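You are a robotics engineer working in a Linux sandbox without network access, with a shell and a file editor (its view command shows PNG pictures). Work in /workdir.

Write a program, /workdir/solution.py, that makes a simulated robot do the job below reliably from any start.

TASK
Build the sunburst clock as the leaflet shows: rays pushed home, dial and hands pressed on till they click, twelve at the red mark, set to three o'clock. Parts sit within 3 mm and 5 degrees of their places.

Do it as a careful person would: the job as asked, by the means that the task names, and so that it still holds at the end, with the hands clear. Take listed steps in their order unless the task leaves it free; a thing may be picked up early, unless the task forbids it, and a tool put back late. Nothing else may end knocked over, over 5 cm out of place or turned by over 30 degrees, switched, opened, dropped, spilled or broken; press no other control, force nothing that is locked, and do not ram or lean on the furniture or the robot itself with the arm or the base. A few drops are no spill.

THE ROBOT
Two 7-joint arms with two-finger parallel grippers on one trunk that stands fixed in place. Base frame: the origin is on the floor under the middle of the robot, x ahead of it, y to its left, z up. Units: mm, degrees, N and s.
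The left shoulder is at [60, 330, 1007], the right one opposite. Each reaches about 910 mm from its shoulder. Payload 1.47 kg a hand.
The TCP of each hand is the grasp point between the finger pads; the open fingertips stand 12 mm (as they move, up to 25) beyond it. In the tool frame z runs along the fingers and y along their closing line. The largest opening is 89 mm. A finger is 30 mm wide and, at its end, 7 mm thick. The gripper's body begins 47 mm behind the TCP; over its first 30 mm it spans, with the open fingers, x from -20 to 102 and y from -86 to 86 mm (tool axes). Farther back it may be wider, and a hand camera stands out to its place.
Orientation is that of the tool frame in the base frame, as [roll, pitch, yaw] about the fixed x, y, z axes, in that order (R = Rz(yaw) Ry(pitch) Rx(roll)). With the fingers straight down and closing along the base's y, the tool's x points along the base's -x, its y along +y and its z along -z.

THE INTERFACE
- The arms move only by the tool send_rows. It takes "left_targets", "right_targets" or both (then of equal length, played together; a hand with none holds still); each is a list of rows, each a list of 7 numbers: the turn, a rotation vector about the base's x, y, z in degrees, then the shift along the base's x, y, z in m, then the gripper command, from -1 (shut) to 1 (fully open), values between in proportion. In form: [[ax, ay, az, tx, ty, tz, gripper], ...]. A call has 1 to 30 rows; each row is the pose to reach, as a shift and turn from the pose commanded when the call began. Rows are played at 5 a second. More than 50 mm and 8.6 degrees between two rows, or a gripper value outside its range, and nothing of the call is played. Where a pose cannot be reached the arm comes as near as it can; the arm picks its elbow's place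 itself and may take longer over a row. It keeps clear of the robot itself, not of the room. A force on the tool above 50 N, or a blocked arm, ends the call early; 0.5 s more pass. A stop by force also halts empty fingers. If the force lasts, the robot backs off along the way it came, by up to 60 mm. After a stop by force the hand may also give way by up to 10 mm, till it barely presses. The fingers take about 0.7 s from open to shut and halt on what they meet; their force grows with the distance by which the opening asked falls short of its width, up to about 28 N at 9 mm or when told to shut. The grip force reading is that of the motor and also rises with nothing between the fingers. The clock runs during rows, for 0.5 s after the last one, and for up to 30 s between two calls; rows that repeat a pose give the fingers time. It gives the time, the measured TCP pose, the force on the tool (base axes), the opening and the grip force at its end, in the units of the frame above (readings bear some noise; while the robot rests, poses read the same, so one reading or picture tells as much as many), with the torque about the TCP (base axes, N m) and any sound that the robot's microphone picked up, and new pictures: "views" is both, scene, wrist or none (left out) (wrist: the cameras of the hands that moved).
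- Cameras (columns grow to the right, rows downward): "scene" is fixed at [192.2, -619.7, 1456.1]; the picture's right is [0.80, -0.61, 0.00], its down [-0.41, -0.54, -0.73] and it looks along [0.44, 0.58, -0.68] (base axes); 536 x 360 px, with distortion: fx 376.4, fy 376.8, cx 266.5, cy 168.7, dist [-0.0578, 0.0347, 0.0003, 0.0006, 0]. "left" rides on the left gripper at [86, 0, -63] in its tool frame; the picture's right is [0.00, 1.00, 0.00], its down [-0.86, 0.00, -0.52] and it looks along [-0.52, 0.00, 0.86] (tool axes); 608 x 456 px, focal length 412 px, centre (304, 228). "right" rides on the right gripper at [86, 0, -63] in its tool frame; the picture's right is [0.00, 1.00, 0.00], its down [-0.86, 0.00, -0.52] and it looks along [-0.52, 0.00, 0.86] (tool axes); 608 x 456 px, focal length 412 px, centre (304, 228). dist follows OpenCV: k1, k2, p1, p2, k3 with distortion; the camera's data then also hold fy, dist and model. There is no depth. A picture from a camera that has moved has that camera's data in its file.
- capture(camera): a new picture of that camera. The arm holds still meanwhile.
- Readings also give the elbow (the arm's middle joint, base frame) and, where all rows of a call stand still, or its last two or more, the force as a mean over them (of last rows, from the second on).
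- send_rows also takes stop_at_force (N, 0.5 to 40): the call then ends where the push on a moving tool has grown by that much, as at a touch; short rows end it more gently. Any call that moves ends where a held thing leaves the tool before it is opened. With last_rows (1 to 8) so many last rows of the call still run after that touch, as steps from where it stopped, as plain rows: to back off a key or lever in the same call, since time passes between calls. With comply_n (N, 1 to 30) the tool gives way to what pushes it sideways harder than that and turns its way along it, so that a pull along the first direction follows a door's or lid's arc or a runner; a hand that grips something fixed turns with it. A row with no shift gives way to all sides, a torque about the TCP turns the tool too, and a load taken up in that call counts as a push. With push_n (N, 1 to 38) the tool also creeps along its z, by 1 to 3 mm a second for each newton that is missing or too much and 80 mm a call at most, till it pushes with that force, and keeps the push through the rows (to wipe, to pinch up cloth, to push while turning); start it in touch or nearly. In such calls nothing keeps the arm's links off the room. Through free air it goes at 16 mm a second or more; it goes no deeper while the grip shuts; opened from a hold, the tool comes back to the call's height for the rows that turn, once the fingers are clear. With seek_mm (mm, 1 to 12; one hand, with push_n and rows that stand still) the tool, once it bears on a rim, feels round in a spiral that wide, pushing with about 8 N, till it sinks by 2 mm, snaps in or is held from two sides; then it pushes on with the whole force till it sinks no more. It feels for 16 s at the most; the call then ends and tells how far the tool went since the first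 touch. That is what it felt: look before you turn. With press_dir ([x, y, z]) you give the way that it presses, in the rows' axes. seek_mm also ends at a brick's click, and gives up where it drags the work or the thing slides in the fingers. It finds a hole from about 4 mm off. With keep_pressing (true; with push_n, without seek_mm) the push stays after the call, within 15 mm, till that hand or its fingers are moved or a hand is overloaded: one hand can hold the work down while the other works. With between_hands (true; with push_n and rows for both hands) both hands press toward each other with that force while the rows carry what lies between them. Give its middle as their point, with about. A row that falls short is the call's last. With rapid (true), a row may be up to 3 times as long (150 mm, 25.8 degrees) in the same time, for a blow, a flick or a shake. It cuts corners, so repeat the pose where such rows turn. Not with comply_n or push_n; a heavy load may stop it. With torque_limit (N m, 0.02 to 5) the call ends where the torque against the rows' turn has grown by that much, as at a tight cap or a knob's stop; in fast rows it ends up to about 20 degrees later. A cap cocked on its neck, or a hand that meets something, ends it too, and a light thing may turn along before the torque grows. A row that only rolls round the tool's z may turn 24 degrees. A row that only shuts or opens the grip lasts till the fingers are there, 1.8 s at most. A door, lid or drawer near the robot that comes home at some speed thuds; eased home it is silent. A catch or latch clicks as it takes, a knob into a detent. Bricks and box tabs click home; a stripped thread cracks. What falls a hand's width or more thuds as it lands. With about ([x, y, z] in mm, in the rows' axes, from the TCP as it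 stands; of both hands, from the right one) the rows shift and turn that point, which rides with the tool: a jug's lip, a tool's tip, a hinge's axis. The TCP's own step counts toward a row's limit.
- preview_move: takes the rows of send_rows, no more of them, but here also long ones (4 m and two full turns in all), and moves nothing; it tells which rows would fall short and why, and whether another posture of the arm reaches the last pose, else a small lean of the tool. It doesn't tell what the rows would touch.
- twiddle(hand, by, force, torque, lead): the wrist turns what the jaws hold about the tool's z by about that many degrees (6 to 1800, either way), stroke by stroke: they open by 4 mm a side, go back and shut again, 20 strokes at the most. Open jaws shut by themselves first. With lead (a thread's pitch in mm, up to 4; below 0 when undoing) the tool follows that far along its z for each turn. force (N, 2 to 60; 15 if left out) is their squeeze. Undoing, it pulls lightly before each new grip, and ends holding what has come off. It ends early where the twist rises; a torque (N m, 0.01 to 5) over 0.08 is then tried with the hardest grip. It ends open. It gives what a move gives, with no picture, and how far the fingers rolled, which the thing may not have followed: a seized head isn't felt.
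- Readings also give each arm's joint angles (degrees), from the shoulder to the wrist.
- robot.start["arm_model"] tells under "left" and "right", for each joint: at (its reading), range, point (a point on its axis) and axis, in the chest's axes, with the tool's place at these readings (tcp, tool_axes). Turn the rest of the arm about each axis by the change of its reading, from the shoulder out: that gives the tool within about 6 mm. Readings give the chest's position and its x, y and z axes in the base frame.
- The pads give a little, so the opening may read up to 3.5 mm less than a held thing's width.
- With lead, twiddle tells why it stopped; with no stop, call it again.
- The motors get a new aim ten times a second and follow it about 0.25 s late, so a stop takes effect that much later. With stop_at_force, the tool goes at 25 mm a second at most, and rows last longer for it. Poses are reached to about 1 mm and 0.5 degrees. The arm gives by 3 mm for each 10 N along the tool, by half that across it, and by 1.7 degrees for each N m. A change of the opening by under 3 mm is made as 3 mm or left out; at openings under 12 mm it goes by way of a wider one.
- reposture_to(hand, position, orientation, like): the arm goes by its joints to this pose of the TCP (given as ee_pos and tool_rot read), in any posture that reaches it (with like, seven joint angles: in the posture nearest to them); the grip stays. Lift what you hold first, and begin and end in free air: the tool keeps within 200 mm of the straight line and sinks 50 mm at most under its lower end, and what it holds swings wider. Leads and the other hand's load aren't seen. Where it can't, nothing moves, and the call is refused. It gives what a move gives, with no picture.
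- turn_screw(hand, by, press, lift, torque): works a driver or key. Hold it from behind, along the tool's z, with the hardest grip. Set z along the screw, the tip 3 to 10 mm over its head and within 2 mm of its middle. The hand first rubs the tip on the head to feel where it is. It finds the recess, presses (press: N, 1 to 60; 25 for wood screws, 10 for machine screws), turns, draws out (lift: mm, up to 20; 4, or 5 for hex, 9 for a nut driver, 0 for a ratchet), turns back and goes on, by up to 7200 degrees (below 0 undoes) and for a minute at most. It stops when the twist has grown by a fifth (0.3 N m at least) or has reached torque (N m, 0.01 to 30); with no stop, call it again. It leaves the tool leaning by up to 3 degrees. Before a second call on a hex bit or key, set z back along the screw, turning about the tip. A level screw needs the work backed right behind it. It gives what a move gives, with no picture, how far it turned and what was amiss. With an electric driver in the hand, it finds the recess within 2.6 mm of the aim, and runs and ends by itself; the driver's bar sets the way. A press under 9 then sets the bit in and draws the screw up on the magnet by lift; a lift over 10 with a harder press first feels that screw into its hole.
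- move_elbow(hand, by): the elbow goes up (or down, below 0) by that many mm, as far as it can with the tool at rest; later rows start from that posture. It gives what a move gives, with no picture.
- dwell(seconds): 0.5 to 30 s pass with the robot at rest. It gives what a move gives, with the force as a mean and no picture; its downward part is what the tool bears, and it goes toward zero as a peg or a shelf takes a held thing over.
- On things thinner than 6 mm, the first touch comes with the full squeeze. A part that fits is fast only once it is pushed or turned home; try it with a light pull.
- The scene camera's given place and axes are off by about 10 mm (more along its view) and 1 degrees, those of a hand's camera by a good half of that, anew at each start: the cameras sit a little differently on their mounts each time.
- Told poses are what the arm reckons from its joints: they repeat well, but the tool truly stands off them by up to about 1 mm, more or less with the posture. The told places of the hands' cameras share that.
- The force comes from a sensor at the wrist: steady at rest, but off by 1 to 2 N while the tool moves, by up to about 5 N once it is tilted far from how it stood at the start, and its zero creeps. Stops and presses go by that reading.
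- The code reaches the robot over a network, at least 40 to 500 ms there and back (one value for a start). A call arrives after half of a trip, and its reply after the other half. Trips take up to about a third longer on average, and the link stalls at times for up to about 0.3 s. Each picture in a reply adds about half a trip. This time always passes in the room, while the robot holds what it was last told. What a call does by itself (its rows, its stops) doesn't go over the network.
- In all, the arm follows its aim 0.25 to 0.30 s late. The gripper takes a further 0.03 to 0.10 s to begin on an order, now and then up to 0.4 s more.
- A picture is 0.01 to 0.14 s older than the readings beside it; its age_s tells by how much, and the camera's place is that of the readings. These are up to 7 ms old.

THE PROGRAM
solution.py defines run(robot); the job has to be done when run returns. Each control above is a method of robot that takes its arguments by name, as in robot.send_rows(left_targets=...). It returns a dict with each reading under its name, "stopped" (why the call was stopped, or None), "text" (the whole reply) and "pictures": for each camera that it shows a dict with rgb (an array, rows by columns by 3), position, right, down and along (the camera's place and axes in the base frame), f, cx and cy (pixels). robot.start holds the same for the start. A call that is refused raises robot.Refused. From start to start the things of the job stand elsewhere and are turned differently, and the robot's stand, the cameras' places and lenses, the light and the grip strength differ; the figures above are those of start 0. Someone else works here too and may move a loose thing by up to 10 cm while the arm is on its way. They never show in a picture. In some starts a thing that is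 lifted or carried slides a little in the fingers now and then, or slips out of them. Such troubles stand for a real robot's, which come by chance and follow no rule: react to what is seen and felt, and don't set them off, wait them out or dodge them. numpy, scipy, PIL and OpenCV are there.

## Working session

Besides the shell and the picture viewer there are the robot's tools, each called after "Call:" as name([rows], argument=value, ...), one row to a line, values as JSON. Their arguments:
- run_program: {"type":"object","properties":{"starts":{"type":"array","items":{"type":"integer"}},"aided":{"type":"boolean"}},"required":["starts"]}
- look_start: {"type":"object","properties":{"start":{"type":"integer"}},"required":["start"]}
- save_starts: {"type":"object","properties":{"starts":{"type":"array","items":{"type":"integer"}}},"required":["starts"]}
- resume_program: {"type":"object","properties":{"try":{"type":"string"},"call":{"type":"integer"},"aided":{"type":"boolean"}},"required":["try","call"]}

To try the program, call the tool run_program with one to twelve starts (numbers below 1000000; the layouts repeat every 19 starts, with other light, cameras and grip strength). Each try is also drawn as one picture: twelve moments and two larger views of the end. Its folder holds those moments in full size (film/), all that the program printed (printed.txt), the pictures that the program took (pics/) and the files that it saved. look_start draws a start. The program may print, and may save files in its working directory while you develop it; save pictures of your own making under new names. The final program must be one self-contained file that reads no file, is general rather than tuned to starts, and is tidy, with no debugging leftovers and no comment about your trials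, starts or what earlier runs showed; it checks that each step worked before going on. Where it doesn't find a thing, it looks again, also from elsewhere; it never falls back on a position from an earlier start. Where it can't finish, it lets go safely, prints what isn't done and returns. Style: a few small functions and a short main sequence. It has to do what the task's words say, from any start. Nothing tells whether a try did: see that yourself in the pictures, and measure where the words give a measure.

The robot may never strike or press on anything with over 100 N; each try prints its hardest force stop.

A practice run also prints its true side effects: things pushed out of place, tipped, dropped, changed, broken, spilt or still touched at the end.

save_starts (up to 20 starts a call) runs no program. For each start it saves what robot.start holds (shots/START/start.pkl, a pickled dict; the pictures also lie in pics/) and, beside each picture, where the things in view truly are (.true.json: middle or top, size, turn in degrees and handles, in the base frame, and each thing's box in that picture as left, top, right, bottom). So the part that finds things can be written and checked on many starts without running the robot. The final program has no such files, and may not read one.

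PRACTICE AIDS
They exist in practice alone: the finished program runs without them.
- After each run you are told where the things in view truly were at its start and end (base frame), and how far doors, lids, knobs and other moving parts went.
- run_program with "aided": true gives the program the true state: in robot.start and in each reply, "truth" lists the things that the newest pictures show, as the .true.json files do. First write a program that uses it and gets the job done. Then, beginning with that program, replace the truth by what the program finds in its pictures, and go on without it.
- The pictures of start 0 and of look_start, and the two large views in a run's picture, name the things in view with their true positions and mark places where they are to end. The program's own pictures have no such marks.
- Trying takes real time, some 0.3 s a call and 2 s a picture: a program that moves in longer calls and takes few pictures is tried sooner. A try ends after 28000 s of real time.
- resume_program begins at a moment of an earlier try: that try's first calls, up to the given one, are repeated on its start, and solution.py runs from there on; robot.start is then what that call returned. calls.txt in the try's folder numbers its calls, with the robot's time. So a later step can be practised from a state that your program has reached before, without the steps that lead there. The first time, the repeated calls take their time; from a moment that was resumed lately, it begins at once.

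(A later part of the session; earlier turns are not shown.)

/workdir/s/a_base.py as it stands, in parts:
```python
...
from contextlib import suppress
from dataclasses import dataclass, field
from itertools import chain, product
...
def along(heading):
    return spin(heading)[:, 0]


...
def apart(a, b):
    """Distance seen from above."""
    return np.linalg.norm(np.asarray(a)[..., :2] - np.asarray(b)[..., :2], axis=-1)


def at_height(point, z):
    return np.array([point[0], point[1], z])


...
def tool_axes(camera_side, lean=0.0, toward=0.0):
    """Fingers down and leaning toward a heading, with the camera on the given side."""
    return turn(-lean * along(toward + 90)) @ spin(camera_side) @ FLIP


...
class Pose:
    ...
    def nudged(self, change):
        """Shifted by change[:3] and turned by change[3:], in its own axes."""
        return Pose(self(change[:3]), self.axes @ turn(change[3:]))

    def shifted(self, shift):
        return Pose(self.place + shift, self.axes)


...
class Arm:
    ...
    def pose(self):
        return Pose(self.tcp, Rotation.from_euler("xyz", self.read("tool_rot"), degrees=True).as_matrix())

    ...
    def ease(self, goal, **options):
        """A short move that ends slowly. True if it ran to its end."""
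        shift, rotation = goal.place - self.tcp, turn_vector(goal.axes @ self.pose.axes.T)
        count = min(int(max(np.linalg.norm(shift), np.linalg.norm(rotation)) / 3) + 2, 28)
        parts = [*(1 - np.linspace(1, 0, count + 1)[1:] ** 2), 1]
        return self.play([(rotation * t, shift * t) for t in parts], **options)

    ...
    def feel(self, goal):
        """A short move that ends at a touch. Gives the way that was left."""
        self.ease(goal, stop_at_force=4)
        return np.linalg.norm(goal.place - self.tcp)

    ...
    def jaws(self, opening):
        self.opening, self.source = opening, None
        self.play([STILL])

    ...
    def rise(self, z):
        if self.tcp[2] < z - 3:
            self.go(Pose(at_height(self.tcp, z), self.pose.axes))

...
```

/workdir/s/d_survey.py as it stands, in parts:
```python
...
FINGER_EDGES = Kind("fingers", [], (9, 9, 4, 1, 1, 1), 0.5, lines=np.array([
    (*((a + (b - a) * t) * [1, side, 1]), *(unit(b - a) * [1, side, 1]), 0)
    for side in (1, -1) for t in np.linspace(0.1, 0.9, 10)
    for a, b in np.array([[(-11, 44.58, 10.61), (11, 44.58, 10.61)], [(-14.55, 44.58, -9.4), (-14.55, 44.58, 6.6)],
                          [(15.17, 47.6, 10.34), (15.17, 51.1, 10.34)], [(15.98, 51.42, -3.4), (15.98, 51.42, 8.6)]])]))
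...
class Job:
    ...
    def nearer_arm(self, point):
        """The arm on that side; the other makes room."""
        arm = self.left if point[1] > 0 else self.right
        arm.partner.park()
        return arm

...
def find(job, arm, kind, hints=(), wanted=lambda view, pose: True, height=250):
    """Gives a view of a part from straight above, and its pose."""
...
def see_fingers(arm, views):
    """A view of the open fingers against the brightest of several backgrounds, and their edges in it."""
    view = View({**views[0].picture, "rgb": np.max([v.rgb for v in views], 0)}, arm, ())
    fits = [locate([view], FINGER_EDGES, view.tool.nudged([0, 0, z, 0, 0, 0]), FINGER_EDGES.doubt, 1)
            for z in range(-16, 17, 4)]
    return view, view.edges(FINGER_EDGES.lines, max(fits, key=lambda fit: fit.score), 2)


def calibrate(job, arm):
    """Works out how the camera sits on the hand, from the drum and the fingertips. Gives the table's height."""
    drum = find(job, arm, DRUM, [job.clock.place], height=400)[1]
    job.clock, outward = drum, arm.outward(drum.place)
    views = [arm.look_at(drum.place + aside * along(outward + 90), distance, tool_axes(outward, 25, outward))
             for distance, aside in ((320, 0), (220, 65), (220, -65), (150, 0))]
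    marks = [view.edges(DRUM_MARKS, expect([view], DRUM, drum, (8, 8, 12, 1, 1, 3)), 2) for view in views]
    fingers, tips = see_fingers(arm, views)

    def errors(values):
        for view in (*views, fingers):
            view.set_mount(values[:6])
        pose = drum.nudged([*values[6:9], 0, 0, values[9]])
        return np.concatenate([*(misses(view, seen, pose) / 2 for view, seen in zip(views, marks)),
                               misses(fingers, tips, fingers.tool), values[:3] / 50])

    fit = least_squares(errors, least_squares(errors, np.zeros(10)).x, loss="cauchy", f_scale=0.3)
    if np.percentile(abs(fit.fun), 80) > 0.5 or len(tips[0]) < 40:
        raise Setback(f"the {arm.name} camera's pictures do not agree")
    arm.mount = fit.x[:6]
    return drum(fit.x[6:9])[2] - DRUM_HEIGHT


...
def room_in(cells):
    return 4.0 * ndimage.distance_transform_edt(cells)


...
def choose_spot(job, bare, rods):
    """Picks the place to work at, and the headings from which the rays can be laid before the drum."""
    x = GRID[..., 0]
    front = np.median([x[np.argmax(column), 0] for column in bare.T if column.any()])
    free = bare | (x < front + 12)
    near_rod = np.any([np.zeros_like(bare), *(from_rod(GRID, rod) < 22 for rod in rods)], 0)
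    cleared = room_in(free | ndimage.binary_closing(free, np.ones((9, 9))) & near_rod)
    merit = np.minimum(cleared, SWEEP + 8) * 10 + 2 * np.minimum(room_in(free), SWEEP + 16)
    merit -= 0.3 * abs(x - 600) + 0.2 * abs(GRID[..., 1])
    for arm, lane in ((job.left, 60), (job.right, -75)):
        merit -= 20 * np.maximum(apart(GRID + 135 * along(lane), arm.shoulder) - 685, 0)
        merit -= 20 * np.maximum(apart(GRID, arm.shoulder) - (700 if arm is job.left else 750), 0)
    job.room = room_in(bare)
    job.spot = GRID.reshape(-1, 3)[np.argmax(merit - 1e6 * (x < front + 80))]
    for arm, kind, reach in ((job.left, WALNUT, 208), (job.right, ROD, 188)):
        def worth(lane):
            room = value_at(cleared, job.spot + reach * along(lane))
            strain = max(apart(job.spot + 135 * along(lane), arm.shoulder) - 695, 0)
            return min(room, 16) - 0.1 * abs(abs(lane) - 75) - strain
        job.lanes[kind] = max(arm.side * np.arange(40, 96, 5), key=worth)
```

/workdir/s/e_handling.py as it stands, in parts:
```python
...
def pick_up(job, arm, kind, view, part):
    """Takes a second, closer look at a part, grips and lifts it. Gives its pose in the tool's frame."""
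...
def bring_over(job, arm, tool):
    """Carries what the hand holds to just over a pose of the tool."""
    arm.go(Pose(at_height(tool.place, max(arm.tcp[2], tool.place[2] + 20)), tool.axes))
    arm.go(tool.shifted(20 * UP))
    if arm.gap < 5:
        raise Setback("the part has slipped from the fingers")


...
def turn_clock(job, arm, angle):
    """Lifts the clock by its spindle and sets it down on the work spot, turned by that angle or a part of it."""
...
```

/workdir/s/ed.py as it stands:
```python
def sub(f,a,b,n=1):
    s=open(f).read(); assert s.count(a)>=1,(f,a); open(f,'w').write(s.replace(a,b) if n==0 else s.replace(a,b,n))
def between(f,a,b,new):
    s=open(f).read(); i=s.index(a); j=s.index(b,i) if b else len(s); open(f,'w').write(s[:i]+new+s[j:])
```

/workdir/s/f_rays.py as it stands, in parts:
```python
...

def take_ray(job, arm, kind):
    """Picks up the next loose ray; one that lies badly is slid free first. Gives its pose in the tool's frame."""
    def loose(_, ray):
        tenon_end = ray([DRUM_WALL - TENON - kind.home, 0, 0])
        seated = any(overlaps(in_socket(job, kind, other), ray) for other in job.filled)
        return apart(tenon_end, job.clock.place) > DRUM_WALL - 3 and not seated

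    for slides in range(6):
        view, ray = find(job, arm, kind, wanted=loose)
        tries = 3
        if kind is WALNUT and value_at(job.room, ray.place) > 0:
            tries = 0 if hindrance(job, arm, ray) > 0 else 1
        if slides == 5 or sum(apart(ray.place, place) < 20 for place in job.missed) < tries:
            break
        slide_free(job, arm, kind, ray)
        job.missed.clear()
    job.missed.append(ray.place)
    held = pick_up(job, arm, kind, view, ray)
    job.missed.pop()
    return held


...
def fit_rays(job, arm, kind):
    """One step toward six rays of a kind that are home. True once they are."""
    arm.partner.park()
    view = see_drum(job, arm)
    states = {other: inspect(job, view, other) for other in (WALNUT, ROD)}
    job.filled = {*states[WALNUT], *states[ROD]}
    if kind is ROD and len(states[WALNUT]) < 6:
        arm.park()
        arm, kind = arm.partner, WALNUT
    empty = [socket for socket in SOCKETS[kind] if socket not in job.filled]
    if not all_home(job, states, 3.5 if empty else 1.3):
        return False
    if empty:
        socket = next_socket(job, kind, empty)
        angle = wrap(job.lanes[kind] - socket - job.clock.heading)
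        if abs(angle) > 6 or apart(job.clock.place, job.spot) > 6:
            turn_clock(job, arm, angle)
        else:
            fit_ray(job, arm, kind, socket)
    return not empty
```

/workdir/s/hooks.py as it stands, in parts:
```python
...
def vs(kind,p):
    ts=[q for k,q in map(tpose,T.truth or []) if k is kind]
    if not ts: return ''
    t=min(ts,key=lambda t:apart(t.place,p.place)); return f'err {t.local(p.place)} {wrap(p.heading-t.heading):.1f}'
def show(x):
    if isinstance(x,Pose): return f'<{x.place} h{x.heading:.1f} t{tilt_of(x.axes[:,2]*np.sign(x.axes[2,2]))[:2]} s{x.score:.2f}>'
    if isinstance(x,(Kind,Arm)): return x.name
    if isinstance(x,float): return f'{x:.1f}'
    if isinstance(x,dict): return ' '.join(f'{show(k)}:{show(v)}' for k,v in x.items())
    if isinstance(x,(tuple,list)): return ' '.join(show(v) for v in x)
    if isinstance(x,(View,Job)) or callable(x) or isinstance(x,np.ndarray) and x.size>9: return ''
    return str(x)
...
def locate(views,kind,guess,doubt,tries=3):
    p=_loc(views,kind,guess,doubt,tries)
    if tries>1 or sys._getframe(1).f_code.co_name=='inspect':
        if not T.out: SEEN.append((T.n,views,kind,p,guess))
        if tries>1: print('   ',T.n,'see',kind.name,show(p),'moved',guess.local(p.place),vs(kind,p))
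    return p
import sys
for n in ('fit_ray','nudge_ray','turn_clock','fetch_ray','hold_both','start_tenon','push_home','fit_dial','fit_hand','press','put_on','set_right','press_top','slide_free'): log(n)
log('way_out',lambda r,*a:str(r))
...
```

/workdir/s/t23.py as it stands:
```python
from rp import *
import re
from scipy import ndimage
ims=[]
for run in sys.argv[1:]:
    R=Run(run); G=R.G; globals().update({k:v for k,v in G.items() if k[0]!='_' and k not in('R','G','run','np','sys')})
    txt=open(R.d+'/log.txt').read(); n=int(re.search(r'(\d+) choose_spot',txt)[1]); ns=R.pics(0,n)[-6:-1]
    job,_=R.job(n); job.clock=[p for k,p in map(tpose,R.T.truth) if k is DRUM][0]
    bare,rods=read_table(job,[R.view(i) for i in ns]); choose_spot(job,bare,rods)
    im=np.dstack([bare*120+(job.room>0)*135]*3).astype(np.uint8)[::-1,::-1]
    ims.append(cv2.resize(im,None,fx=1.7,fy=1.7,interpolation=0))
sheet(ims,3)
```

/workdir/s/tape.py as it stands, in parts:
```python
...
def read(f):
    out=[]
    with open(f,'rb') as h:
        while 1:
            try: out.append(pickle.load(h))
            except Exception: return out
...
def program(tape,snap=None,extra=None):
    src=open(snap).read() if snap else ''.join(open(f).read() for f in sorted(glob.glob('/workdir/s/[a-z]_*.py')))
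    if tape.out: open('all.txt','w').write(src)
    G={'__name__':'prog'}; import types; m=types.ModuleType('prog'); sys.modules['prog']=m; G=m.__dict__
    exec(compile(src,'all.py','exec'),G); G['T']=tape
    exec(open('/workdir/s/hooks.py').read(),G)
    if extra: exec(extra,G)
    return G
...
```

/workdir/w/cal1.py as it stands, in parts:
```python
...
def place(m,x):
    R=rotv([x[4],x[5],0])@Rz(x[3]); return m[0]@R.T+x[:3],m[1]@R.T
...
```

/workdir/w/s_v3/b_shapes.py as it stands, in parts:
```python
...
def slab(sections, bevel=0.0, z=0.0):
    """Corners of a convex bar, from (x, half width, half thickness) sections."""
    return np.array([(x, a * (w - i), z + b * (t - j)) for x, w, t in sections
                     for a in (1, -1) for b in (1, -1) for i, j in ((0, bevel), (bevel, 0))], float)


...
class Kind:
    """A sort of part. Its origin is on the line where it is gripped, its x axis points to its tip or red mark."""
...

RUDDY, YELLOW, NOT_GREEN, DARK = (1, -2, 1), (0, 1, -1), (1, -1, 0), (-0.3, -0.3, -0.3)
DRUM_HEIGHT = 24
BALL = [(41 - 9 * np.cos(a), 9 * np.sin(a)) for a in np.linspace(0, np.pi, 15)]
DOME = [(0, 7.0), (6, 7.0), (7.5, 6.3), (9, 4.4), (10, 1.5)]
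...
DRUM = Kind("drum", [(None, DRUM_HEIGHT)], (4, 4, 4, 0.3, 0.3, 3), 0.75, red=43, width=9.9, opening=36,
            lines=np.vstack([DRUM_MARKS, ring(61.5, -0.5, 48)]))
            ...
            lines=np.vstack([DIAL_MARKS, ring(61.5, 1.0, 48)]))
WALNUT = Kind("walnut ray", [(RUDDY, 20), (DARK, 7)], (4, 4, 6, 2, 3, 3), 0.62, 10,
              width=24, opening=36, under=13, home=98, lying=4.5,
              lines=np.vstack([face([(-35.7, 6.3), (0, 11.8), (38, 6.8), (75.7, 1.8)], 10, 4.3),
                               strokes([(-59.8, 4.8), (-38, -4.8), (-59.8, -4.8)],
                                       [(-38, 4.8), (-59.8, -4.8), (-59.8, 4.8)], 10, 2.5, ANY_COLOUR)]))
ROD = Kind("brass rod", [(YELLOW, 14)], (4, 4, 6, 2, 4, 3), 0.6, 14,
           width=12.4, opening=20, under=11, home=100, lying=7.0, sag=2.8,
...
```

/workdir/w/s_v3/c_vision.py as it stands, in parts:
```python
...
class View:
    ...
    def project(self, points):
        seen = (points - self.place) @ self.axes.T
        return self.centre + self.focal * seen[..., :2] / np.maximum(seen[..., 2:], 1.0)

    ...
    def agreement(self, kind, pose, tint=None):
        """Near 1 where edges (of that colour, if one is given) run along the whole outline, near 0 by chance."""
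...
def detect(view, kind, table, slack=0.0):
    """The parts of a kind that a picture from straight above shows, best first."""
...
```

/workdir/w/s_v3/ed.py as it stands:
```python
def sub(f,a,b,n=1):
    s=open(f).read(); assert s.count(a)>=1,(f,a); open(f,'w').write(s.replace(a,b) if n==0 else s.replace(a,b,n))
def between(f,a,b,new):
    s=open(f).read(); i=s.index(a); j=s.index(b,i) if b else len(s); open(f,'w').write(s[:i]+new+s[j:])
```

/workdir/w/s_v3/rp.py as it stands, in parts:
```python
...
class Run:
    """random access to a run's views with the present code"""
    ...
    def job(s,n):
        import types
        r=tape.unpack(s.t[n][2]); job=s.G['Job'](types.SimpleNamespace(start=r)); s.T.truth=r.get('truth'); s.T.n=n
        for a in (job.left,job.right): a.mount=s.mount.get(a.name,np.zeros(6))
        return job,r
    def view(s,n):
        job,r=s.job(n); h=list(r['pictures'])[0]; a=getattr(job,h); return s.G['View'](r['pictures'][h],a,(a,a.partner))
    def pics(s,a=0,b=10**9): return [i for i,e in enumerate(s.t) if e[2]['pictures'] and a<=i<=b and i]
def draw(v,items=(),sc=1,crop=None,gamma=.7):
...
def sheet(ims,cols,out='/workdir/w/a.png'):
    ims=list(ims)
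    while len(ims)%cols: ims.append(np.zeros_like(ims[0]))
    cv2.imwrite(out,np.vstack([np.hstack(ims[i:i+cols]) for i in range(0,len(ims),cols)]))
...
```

View /workdir/w/a.png

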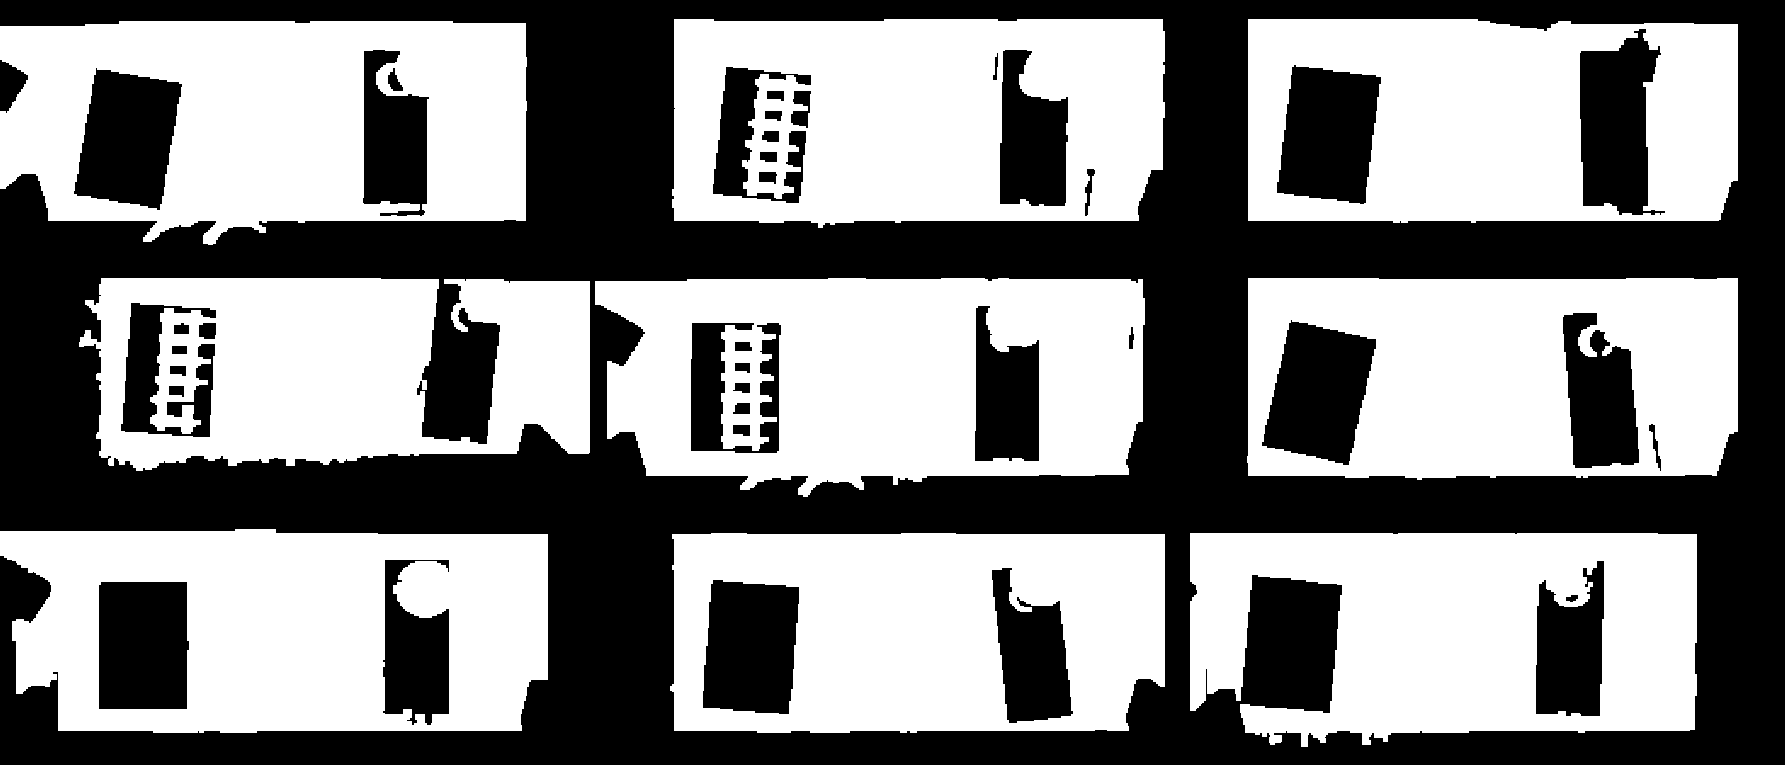

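```bash
cd /workdir/s; sed -n 163,172p ../runs/031_start99/log.txt | cut -c1-170;  grep -n "find walnut" ../runs/031_start99/log.txt | tail -2 | cut -c1-150; python - <<'E'
from rp import *
ims=[]
for run,a,xy in (('031_start99',298,(749,230,757)),('031_start104',480,(542,236,734))):
    R=Run(run); c=[]
    for n in R.pics(a,a+110):
        v=R.view(n); p=v.project(np.array(xy,float)); d=np.linalg.norm(v.place-xy)
        if abs(p-v.centre).max()<170: c.append((round(d),n,p))
    c.sort(key=lambda t:t[:2]); print(run,[t[:2] for t in c])
    for d,n,p in (c[0],c[len(c)//2],c[-1]):
        im=cv2.getRectSubPix(draw(R.view(n)),(300,220),tuple(map(float,p))); im=cv2.resize(im,None,fx=2,fy=2,interpolation=cv2.INTER_CUBIC); cv2.putText(im,str(n),(5,22),0,.7,(0,0,255),2); ims.append(im)
sheet(ims,3)
E
```

```text
287 fit_ray  left walnut ray 300
287 fetch_ray  left walnut ray 300
  291 find walnut ray  <[748.1 245.1 751.2] h-97.3 t[-0.2 -0. ] s0.88> err [-0.2  0.1 -0.8] -0.3
    293 see walnut ray <[748.2 245.2 751.8] h-97.3 t[ 0.1 -0.3] s0.85> moved [-0.   0.1  0.6] err [-0.3  0.2 -0.2] -0.3
  295 close_on left walnut ray gap 23.9 off [ 0.   0.3 -0.1] tilt [ 0.3 -0.1] j [  8  59  -2  59   2  62 -91]
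    297 ! stopped in row 4 (left hand): the held thing left the tool; the commanded p  
Trying again: the left hand did not get where it was sent
    298 force [ 0.4 -0.1 -0.1] tcp [733.4 213.5 820.3] | other [ 1.  -0.5  0.5] [ 589.7 -449.8  950.8]
  304 find drum  <[599.5 -23.8 751.9] h115.2 t[-0.  0.] s0.97> err [ 0.4  0.4 -2.1] 0.2
    304 see drum <[599.5 -23.8 754. ] h115.1 t[-0. -0.] s0.96> moved [-0.  -0.  -0.1] err [ 0.4  0.4 -0. ] 0.1
165:  291 find walnut ray  <[748.1 245.1 751.2] h-97.3 t[-0.2 -0. ] s0.88> err [-0.2  0.1 -0.8] -0.3
177:  308 find walnut ray  <[793.9 239.  751.1] h-97.3 t[ 0.1 -0. ] s0.87> err [-0.1 -0.1 -0.9] -0.3
031_start99 [(147, 310), (248, 372), (248, 407), (250, 368), (250, 376), (255, 308), (419, 321), (450, 306), (456, 378), (461, 357), (461, 393), (482, 366), (482, 403), (485, 382), (489, 362), (489, 397), (510, 374)]
031_start104 [(267, 505), (267, 547), (268, 483), (268, 513), (268, 517), (268, 539), (268, 543), (268, 551), (268, 581), (269, 573), (269, 577), (270, 509), (270, 531), (270, 585), (271, 497), (271, 565), (477, 503), (477, 537), (477, 571), (491, 495), (491, 529), (491, 563), (503, 511), (503, 579), (505, 545), (517, 501), (517, 535), (517, 569)]
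```

View /workdir/w/a.png

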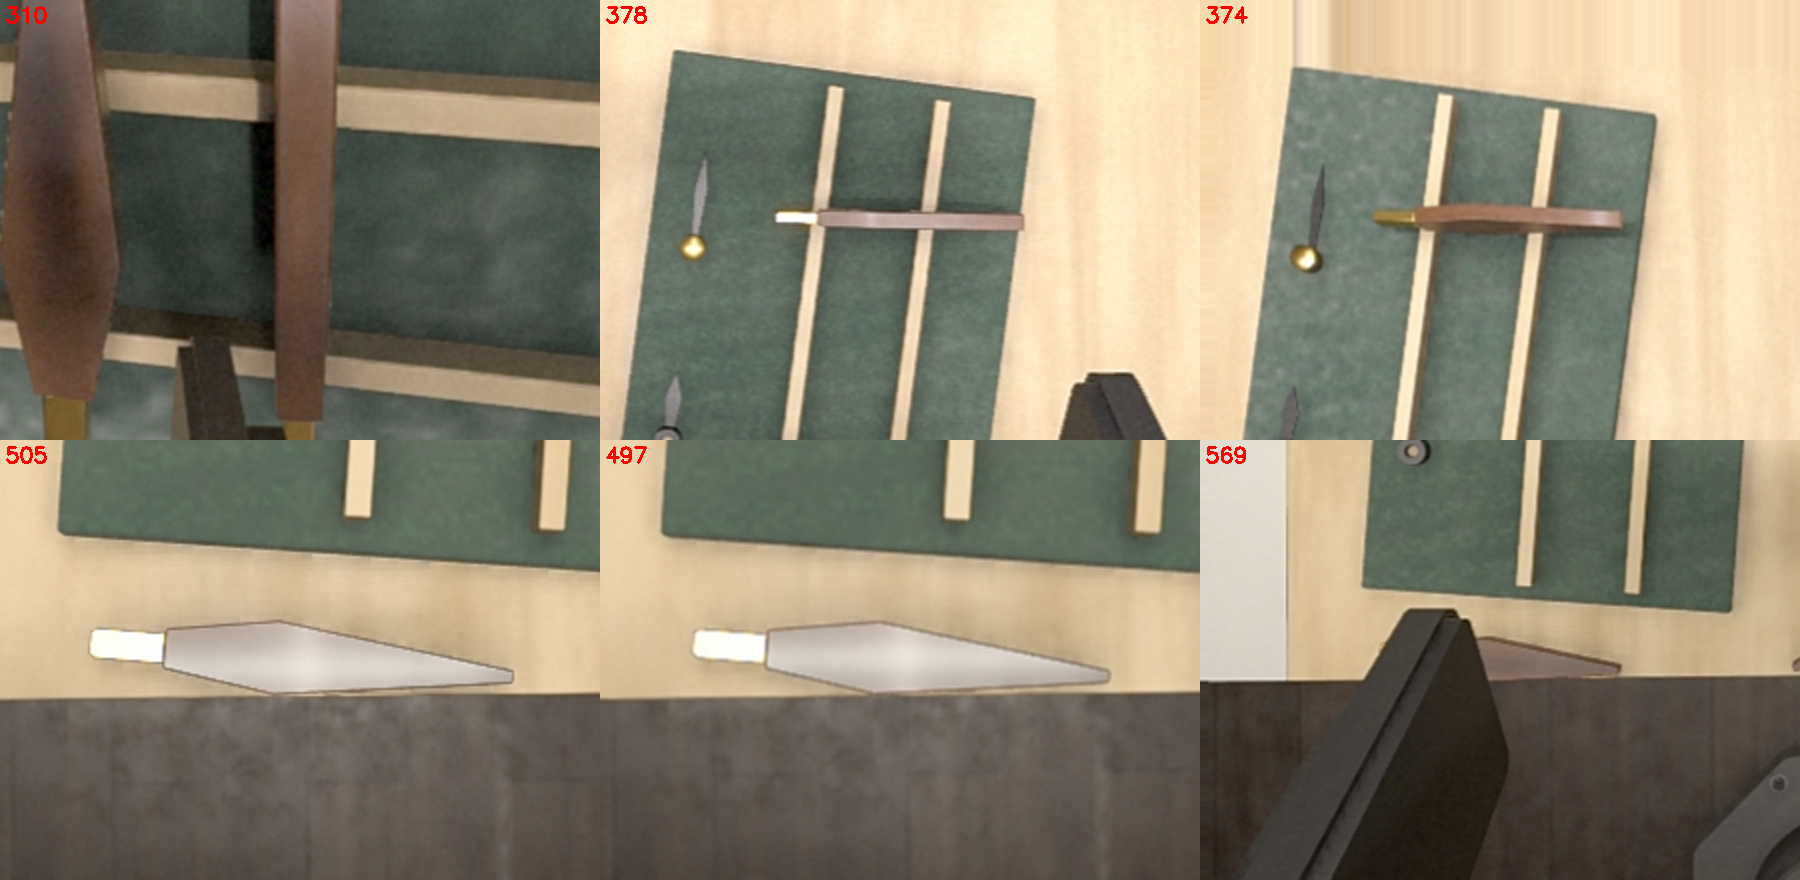

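```bash
cd /workdir/s; python rp.py 031_start100 20 28 26; python - <<'E'
from rp import *
R=Run('031_start100'); G=R.G; globals().update({k:v for k,v in G.items() if k[0]!='_' and k not in('R','G','run','np','sys')})
for n in (20,28,26):
    v=R.view(n); print(n,v.place,[show(p) for p in detect(v,DRUM,730,.4)])
E
```

```text
20 [ 726.9 -114.5 1144.7] ['<[ 722.8 -160.9  757.7] h-154.6 t[-0.  0.] s0.68>']
28 [ 715.5 -133.1 1162.8] ['<[ 722.9 -161.2  757.2] h-155.1 t[-0.  0.] s0.69>']
26 [ 666.    60.  1200.5] ['<[ 724.6 -168.8  755.8] h-152.9 t[-0. -0.] s0.73>']
```

View /workdir/w/a.png

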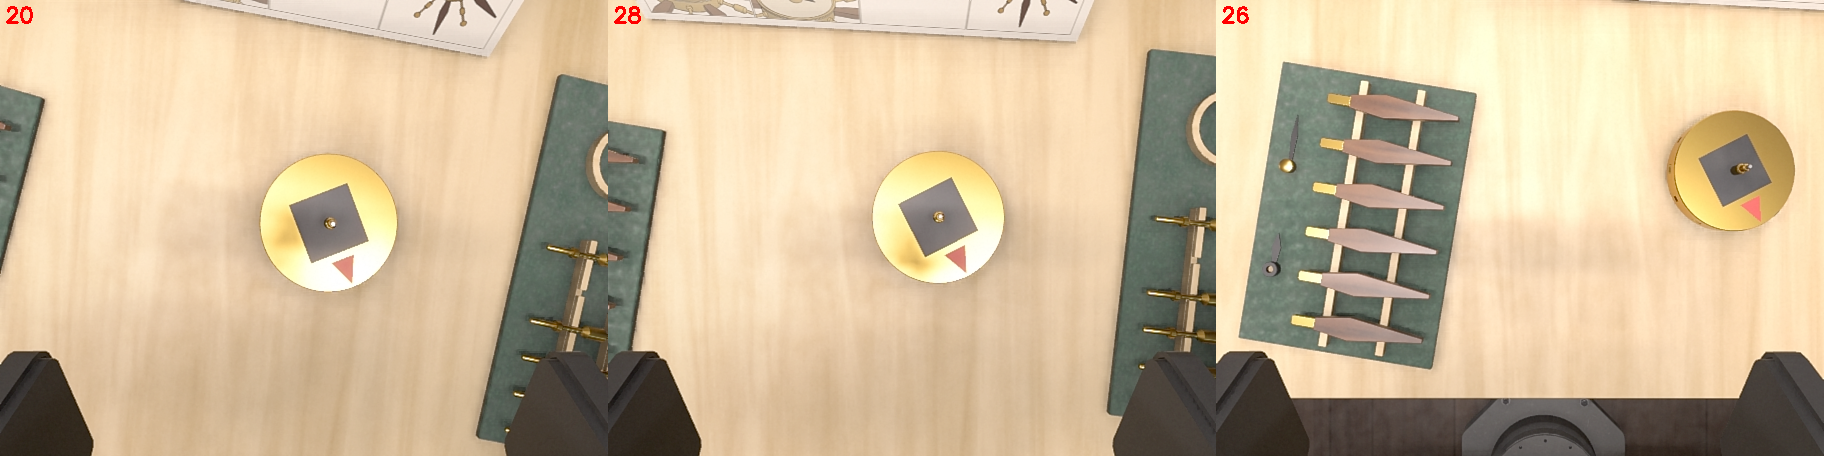

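```bash
cd /workdir/s; python - <<'E'
from rp import *
from dataclasses import replace
R=Run('031_start100'); G=R.G; globals().update({k:v for k,v in G.items() if k[0]!='_' and k not in('R','G','run','np','sys')})
for n in (20,28,26):
    v=R.view(n); print(n,[(k,[show(p) for p in detect(v,replace(DRUM,looks=[(None,24+k)]),730,.4)][:1]) for k in (-14,14,28)])
E
grep -h "calibrate" ../runs/02[5-9]*/log.txt ../runs/031*/log.txt | sed 's/.*calibrate//' | sort -u | awk '{print $1,$3,$7,$8}' | tr '\n' ';'
```

```text
20 [(-14, ['<[ 721.5 -164.   742.1] h-155.3 t[-0.  0.] s0.51>']), (14, ['<[ 724.1 -156.9  775.3] h-153.2 t[-0.  0.] s0.97>']), (28, ['<[ 724.1 -156.7  777.2] h-153.2 t[0. 0.] s0.97>'])]
28 [(-14, ['<[ 722.3 -163.4  741.8] h-155.1 t[-0.  0.] s0.53>']), (14, ['<[ 723.6 -157.9  775. ] h-153.4 t[-0.  0.] s0.97>']), (28, ['<[ 723.6 -157.8  777.4] h-153.4 t[0. 0.] s0.97>'])]
26 [(-14, ['<[ 724.9 -176.4  740.6] h-151.8 t[-0. -0.] s0.50>']), (14, ['<[ 724.  -159.9  774. ] h-153.4 t[-0.1 -0. ] s0.96>']), (28, ['<[ 723.4 -157.3  778.9] h-153.3 t[0.1 0. ] s0.96>'])]
left 729.5 5.63, -0.74,;left 729.5 -6.09, 0.03,;left 729.8 5.33, 0.05,;left 729.8 0.31, -0.2,;left 729.8 1.67, 0.46,;left 729.8 -2.73, -0.0,;left 729.9 -1.31, 0.23,;left 730.0 -3.37, -0.25,;left 730.1 8.64, 0.05,;left 730.2 4.54, 0.05,;left 730.2 -4.01, 0.39,;left 730.2 -5.65, -0.14,;left 730.3 -3.61, -0.26,;left 730.3 5.48, 0.1,;left 730.3 -5.48, -0.23,;left 730.4 1.59, 0.25,;left 730.4 -1.41, 0.09,;left 730.4 -5.8, -0.22,;left 730.4 1.67, 0.15,;left 730.6 -2.64, -0.58,;left 730.6 -2.63, 0.45,;left 730.9 -7.73, -0.6,;left 731.3 -3.76, 0.21,;right 729.5 -4.09, 0.48,;right 729.5 -5.85, -0.08,;right 729.7 8.53, 0.19,;right 729.8 1.92, -0.12,;right 729.9 -5.76, -0.01,;right 729.9 5.13, -0.01,;right 730.0 -4.6, 0.07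,;right 730.0 -1.63, 0.1,;right 730.0 8.68, 0.3,;right 730.0 1.98, 0.26,;right 730.0 -0.18, 0.25,;right 730.1 4.87, -0.0,;right 730.2 6.08, -0.11,;right 730.2 6.95, -0.48,;right 730.2 6.95, -0.03,;right 730.2 5.13, -0.01,;right 730.2 0.52, 0.21,;right 730.2 8.46, 0.14,;right 730.2 -7.74, -0.65,;right 730.2 -1.05, 0.31,;right 730.3 2.86, 0.15,;right 730.3 -6.49, 0.49,;right 730.4 -2.79, 0.24,;right 730.5 -0.78, 0.09,;right 730.5 3.08, -0.11,;right 730.5 -6.66, 0.37,;right 730.6 -2.03, -0.86,;right 730.6 -9.66, 0.29,;right 730.7 0.56, 0.25,;right 730.7 0.55, 0.24,;right 730.7 -6.56, 0.26,;right 730.7 -10.94, 0.73,;right 730.7 2.84, -0.27,;right 730.7 2.91, -0.22,;right 731.1 -4.56, 0.17,;
```

```bash
cd /workdir/s; python - <<'E'
from ed import *
sub('a_base.py','import dataclass, field','import dataclass, field, replace')
sub('d_survey.py','''    drum = find(job, arm, DRUM, [job.clock.place], height=400)[1]
''','''    any_scale = replace(DRUM, looks=[(None, DRUM_HEIGHT + off) for off in range(-28, 29, 14)])
    drum = find(job, arm, any_scale, [job.clock.place], height=400)[1]
''')
sub('d_survey.py','''    fits = [locate([view], FINGER_EDGES, view.tool.nudged([0, 0, z, 0, 0, 0]), FINGER_EDGES.doubt, 1)
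            for z in range(-16, 17, 4)]
''','''    fits = [locate([view], FINGER_EDGES, view.tool.shifted(off * view.axes[2]), FINGER_EDGES.doubt, 1)
            for off in range(-32, 33, 4)]
''')
sub('d_survey.py','job.room = room_in(bare)','job.room = room_in(bare & ndimage.binary_opening(free, np.ones((11, 11))))')
sub('b_shapes.py','[(RUDDY, 20), (DARK, 7)], (4, 4, 6, 2, 3, 3), 0.62, 10,','[(RUDDY, 20), (DARK, 7), (None, 7)], (4, 4, 6, 2, 3, 3), 0.62, 10,')
sub('b_shapes.py','ROD = Kind(','''ON_EDGE = Kind("walnut ray on its edge", [(RUDDY, 26), (DARK, 12), (None, 14)], (4, 4, 6, 0.5, 5, 3), 0.62, 6,
               width=9, opening=24, grip=1, under=13, lying=11.5,
               pieces=[slab([(-35.7, 4.5, 6.3), (0, 4.5, 11.8), (75.7, 4.5, 1.8)]),
                       slab([(-59.8, 2.5, 4.8), (-35.7, 2.5, 4.8)])])
ROD = Kind(''')
sub('f_rays.py','''        if abs(angle) > 6 or apart(job.clock.place, job.spot) > 6:
            turn_clock(job, arm, angle)
''','''        if abs(angle) > 6 or apart(job.clock.place, job.spot) > 6:
            turn_clock(job, arm if apart(job.clock.place, arm.shoulder) < 755 else job.nearer_arm(job.clock.place), angle)
''')
sub('f_rays.py','''def take_ray(job, arm, kind):''','''def tip_over(job, arm):
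    """Takes a walnut ray that stands on its edge and lets it go, leaning, before the drum, so that it lies flat."""
    def no_rail(view, ray):
        return max(view.agreement(ON_EDGE, ray.nudged([x, 0, 0, 0, 0, 0])) for x in (-60, 60)) < 0.7 * ray.score

    held = pick_up(job, arm, ON_EDGE, *find(job, arm, ON_EDGE, wanted=no_rail))
    lane = job.lanes[WALNUT]
    axes = tool_axes(lane + 180 * (held.axes[0, 0] < 0), 30, lane - 90)
    tool = Pose(at_height(job.clock.place + 137 * along(lane), job.table + 14) - axes @ held.place, axes)
    bring_over(job, arm, tool)
    arm.feel(tool)
    arm.jaws(17)
    arm.ease(arm.pose.shifted(8 * along(lane + 90) - 30 * axes[:, 2]))
    arm.rise(job.table + 130)
    arm.trouble.append(tool.place)


def take_ray(job, arm, kind):''')
sub('f_rays.py','''        view, ray = find(job, arm, kind, wanted=loose)
        tries = 3
''','''        try:
            view, ray = find(job, arm, kind, wanted=loose)
        except Setback:
            if kind is WALNUT:
                tip_over(job, arm)
            raise
        tries = 3
''')
sub('hooks.py',"'slide_free')","'slide_free','tip_over')")
sub('hooks.py',"if k is kind]\n    if not ts","if k is (WALNUT if kind is ON_EDGE else kind)]\n    if not ts")
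E
cat > t24.py <<'E'
from rp import *
import time
def load(run):
    global R
    R=Run(run); G=R.G; globals().update({k:v for k,v in G.items() if k[0]!='_' and k not in('R','G','run','np','sys')})
def rail(v,r): return max(v.agreement(ON_EDGE, r.nudged([x, 0, 0, 0, 0, 0])) for x in (-60, 60))/r.score
load('031_start99')
for n in (306,308,357,368,372,374,378,382):
    v=R.view(n); t0=time.time(); print(n,round(v.place[2]),[f'{show(p)} r{rail(v,p):.2f}' for p in detect(v,ON_EDGE,730,.08)][:4],round(time.time()-t0,1))
load('031_start104')
for n in (483,497,503,505,495):
    v=R.view(n); t0=time.time(); print(n,round(v.place[2]),[show(p) for p in detect(v,WALNUT,730,.08) if apart(p.place,[608,-89])>110],round(time.time()-t0,1),[f'{show(p)} r{rail(v,p):.2f}' for p in detect(v,ON_EDGE,730,.08)][:3])
E
python t24.py; python t23.py 031_start{96,104,107} >/dev/null
```

```text
306 1207 ['<[669.8 222.9 742.2] h-7.2 t[0.2 0.6] s0.94> r0.92', '<[609.8 230.3 742.3] h172.3 t[ 0. -1.] s0.93> r0.93', '<[617.3 290.  741.5] h172.6 t[ 0.  -0.5] s0.92> r0.94', '<[670.  284.1 743.2] h-8.0 t[0.2 0.6] s0.90> r0.94'] 1.1
308 1007 ['<[746.6 239.5 742.4] h-91.2 t[0.1 0.2] s0.76> r0.38', '<[722.3 215.  739.7] h172.1 t[-0.4 -1.9] s0.74> r1.05', '<[730.1 276.4 739. ] h171.7 t[-0.1 -2.2] s0.69> r1.16'] 1.0
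357 1206 ['<[618.1 289.5 742.1] h172.4 t[-0.3 -0.9] s0.93> r0.95', '<[610.5 230.4 741.8] h172.7 t[-0.2 -0.8] s0.92> r0.95', '<[684.6 220.1 743. ] h172.0 t[-0.2 -0.5] s0.91> r0.96', '<[671.8 283.2 742.5] h-7.8 t[-0.1  0.6] s0.89> r0.99'] 1.0
368 1006 ['<[668.7 223.2 737.5] h-7.9 t[0.3 2.3] s0.89> r0.91', '<[748.6 241.9 738.4] h-91.0 t[0.8 0.3] s0.88> r0.51', '<[668.9 284.6 738.4] h-7.7 t[ 0.1 -0.1] s0.76> r0.85'] 1.1
372 1005 ['<[748.7 241.  738.1] h-91.0 t[1.2 0.2] s0.89> r0.51', '<[684.4 221.4 739.4] h173.1 t[-0.4 -1.5] s0.87> r0.86', '<[669.1 284.5 740.2] h-7.9 t[0.3 0.8] s0.82> r0.83'] 1.4
374 1206 ['<[595.8 234.2 742.1] h-7.8 t[0.1 0.2] s0.78> r0.96', '<[671.4 224.5 742. ] h-8.0 t[ 0.1 -0.1] s0.77> r0.90', '<[619.  291.5 742.3] h173.0 t[-0.1 -1. ] s0.68> r0.81', '<[672.3 283.  739.6] h-6.5 t[-0.2 -2. ] s0.66> r0.81'] 1.2
378 1207 ['<[617.9 290.8 742.6] h173.2 t[-0.2 -0.3] s0.94> r0.92', '<[609.7 230.7 741.8] h172.6 t[-0.1 -0.5] s0.92> r0.93', '<[669.5 284.3 742.4] h-7.6 t[-0.1  0.3] s0.91> r0.95', '<[682.2 221.6 742.3] h172.5 t[-0.1 -0.3] s0.88> r0.98'] 1.0
382 1206 ['<[610.1 231.7 743.4] h173.1 t[-0.  -0.7] s0.82> r0.90', '<[666.6 224.4 743.4] h-8.0 t[ 0.1 -0.1] s0.81> r0.91', '<[747.5 200.8 755.5] h88.1 t[0.2 0.1] s0.65> r0.78'] 1.0
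483 1002 ['<[542.4 243.4 734.1] h-95.5 t[-1.1  0. ] s0.91>', '<[662.2 207.2 736.1] h171.6 t[ 0.  -0.2] s0.61>', '<[657.7 146.8 733.9] h172.8 t[0.1 0.3] s0.60>', '<[660.7 219.  749.8] h-178.9 t[-0.  -0.3] s0.54>'] 1.2 ['<[663.1 212.7 740.2] h176.1 t[-0.3 -0.6] s0.89> r0.47', '<[658.6 151.7 738.1] h176.6 t[-0.2 -0.3] s0.75> r0.49', '<[610.8 216.7 739.4] h-5.2 t[-0.1  1.5] s0.59> r1.31']
497 1005 ['<[542.8 243.7 734.3] h-95.8 t[-1.3  0.2] s0.91>', '<[658.1 153.3 736.7] h178.8 t[ 0.1 -0.6] s0.62>', '<[662.9 217.  736.6] h-179.5 t[ 0.  -0.2] s0.62>', '<[662.1 206.5 736.9] h170.8 t[-0.1 -0.6] s0.60>'] 1.2 ['<[663.2 213.  740.6] h176.1 t[-0.2 -0.5] s0.88> r0.46', '<[658.7 151.1 738. ] h176.0 t[-0.2 -0.1] s0.74> r0.57']
503 1205 ['<[543.3 242.8 734.8] h-94.8 t[ 0.2 -0.1] s0.85>', '<[577.9 579.5 734.3] h-90.6 t[ 1.1 -0. ] s0.57>'] 1.2 ['<[662.1 212.  742.1] h175.5 t[-0.1 -0.3] s0.91> r0.97', '<[657.4 151.4 743.5] h175.2 t[-0.1 -1. ] s0.86> r0.92', '<[756.6 204.7 742. ] h-4.3 t[-0.1  0.4] s0.85> r1.01']
505 1001 ['<[543.3 243.6 734.7] h-95.2 t[-1.5  0.3] s0.92>', '<[662.5 206.8 735.8] h171.3 t[-0.  -0.5] s0.64>', '<[658.5 154.7 735.5] h-179.7 t[ 0.1 -0.2] s0.64>', '<[657.7 145.2 736. ] h171.4 t[ 0.  -0.4] s0.63>'] 1.2 ['<[663.5 213.2 740.6] h176.3 t[-0.2 -0.6] s0.88> r0.41', '<[658.8 154.1 740.1] h177.9 t[-0.1  0.2] s0.73> r0.29']
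495 1205 ['<[543.6 244.2 736.6] h-94.9 t[0.1 0.2] s0.91>'] 1.2 ['<[791.6 202.2 742.4] h-4.3 t[-0.   0.5] s0.90> r0.95', '<[645.5 213.4 742.8] h-4.1 t[-0.   0.3] s0.89> r0.93', '<[656.1 151.7 743.2] h175.1 t[-0.1 -0.8] s0.87> r0.90']
```

View /workdir/w/a.png

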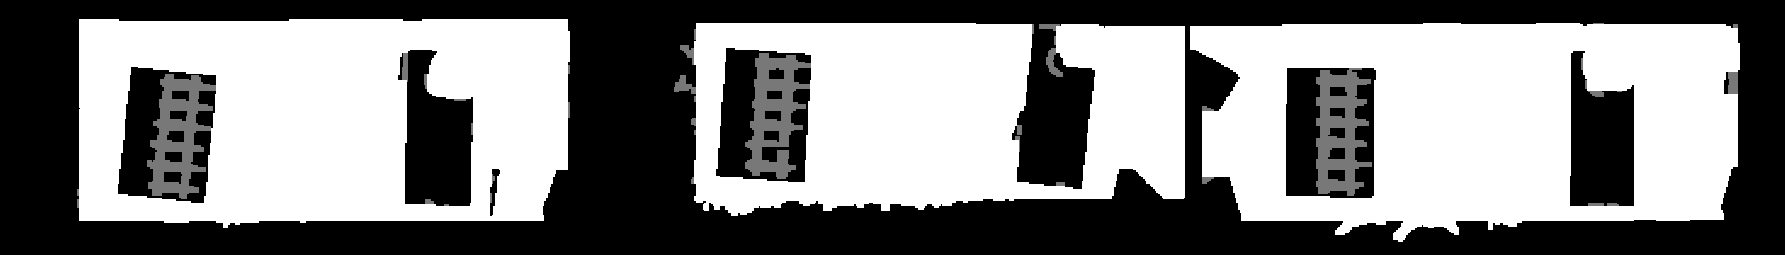

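```bash
cd /workdir/s; python - <<'E'
from ed import *
sub('b_shapes.py','[(RUDDY, 20), (DARK, 7), (None, 7)]','[(RUDDY, 20), (DUSKY, 7)]')
sub('b_shapes.py','[(RUDDY, 26), (DARK, 12), (None, 14)], (4, 4, 6, 0.5, 5, 3), 0.62, 6','[(RUDDY, 26), (DUSKY, 12)], (4, 4, 6, 0.5, 5, 3), 0.62, 24')
sub('b_shapes.py','''RUDDY, YELLOW, NOT_GREEN, DARK = (1, -2, 1), (0, 1, -1), (1, -1, 0), (-0.3, -0.3, -0.3)
''','''RUDDY, YELLOW, NOT_GREEN, DARK = (1, -2, 1), (0, 1, -1), (1, -1, 0), (-0.3, -0.3, -0.3)
DUSKY = (-0.3, -1.3, 0.7)       # darker or, under a glare, less yellow
''')
s=open('t24.py').read().replace("for p in detect(v,ON_EDGE,730,.08)]","for p in detect(v,ON_EDGE,730,.08) if rail(v,p)<.7]")
s+='''
load('028_start15')
for n in (145,147,162,177,192): v=R.view(n); print(n,[show(p) for p in detect(v,WALNUT,730,.08) if p.place[1]<40 and p.place[0]>700])
load('028_start17')
for n in (190,192): v=R.view(n); print(n,[show(p) for p in detect(v,WALNUT,730,.08) if 150<p.place[1]<260])
'''
open('t24.py','w').write(s)
E
python t24.py
```

```text
306 1207 ['<[749.4 236.6 755.9] h-90.9 t[ 0.3 -0.1] s0.84> r0.47'] 2.3
308 1007 ['<[748.9 236.7 753.6] h-91.0 t[-0.6  0.3] s0.68> r0.37', '<[667.6 284.5 752.9] h-9.2 t[0.5 2.6] s0.62> r0.69'] 2.5
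357 1206 ['<[749.5 236.7 754.3] h-90.8 t[-0.2 -0.1] s0.75> r0.37'] 2.2
368 1006 ['<[749.1 237.  753. ] h-90.8 t[0.1 0.4] s0.85> r0.48'] 2.2
372 1005 ['<[749.3 236.9 753.5] h-90.9 t[-0.6  0.4] s0.86> r0.46'] 1.9
374 1206 ['<[750.2 239.6 753.7] h-90.9 t[-1.9  0. ] s0.61> r0.28', '<[738.  -33.8 741.4] h-177.9 t[-0.   1.3] s0.59> r0.52', '<[ 656.  -152.6  741.5] h118.6 t[0.6 0.3] s0.55> r0.42'] 1.8
378 1207 ['<[749.2 237.7 755.1] h-91.0 t[-0.4  0.2] s0.85> r0.44'] 2.1
382 1206 ['<[749.1 240.1 753.3] h-90.5 t[-3.   0.1] s0.75> r0.51'] 1.9
483 1002 ['<[660.7 219.  749.8] h-178.9 t[-0.  -0.3] s0.54>', '<[542.3 241.1 745.2] h-96.4 t[-1.1  0.1] s0.54>'] 1.2 ['<[661.3 214.4 753.2] h176.3 t[-0.2 -0.9] s0.69> r0.47', '<[656.6 157.8 752.2] h177.1 t[-0.1  0.6] s0.62> r0.29']
497 1005 [] 1.2 ['<[662.  214.4 750.9] h176.4 t[-0.3 -2.1] s0.69> r0.46', '<[656.9 157.5 750.9] h177.3 t[-0.1  0.4] s0.61> r0.34']
503 1205 ['<[544.1 245.  745.3] h-94.8 t[ 1.9 -0.3] s0.71>'] 1.2 []
505 1001 [] 1.2 ['<[661.3 214.8 752.9] h176.3 t[-0.2 -0.4] s0.68> r0.42', '<[656.8 158.2 751.8] h177.5 t[-0.1  0.8] s0.63> r0.30']
495 1205 ['<[547.3 245.2 749.7] h-95.0 t[0.7 0.2] s0.71>'] 0.8 []
145 ['<[725.3  -2.6 736.5] h65.6 t[-2.   0.3] s0.88>']
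147 ['<[727.7  -5.4 734.9] h65.5 t[ 1.3 -0.5] s0.75>']
162 ['<[751.1 -16.2 734.8] h72.5 t[ 1.4 -0.4] s0.74>']
177 ['<[762.  -17.5 744.8] h81.0 t[ 1.  -0.1] s0.72>']
192 ['<[774.9 -19.1 743.8] h87.1 t[ 1.2 -0. ] s0.74>']
190 ['<[636.5 205.4 745.3] h2.6 t[ 0.5 -1. ] s0.79>']
192 ['<[636.8 204.1 742.5] h2.7 t[ 0.1 -2. ] s0.77>']
```

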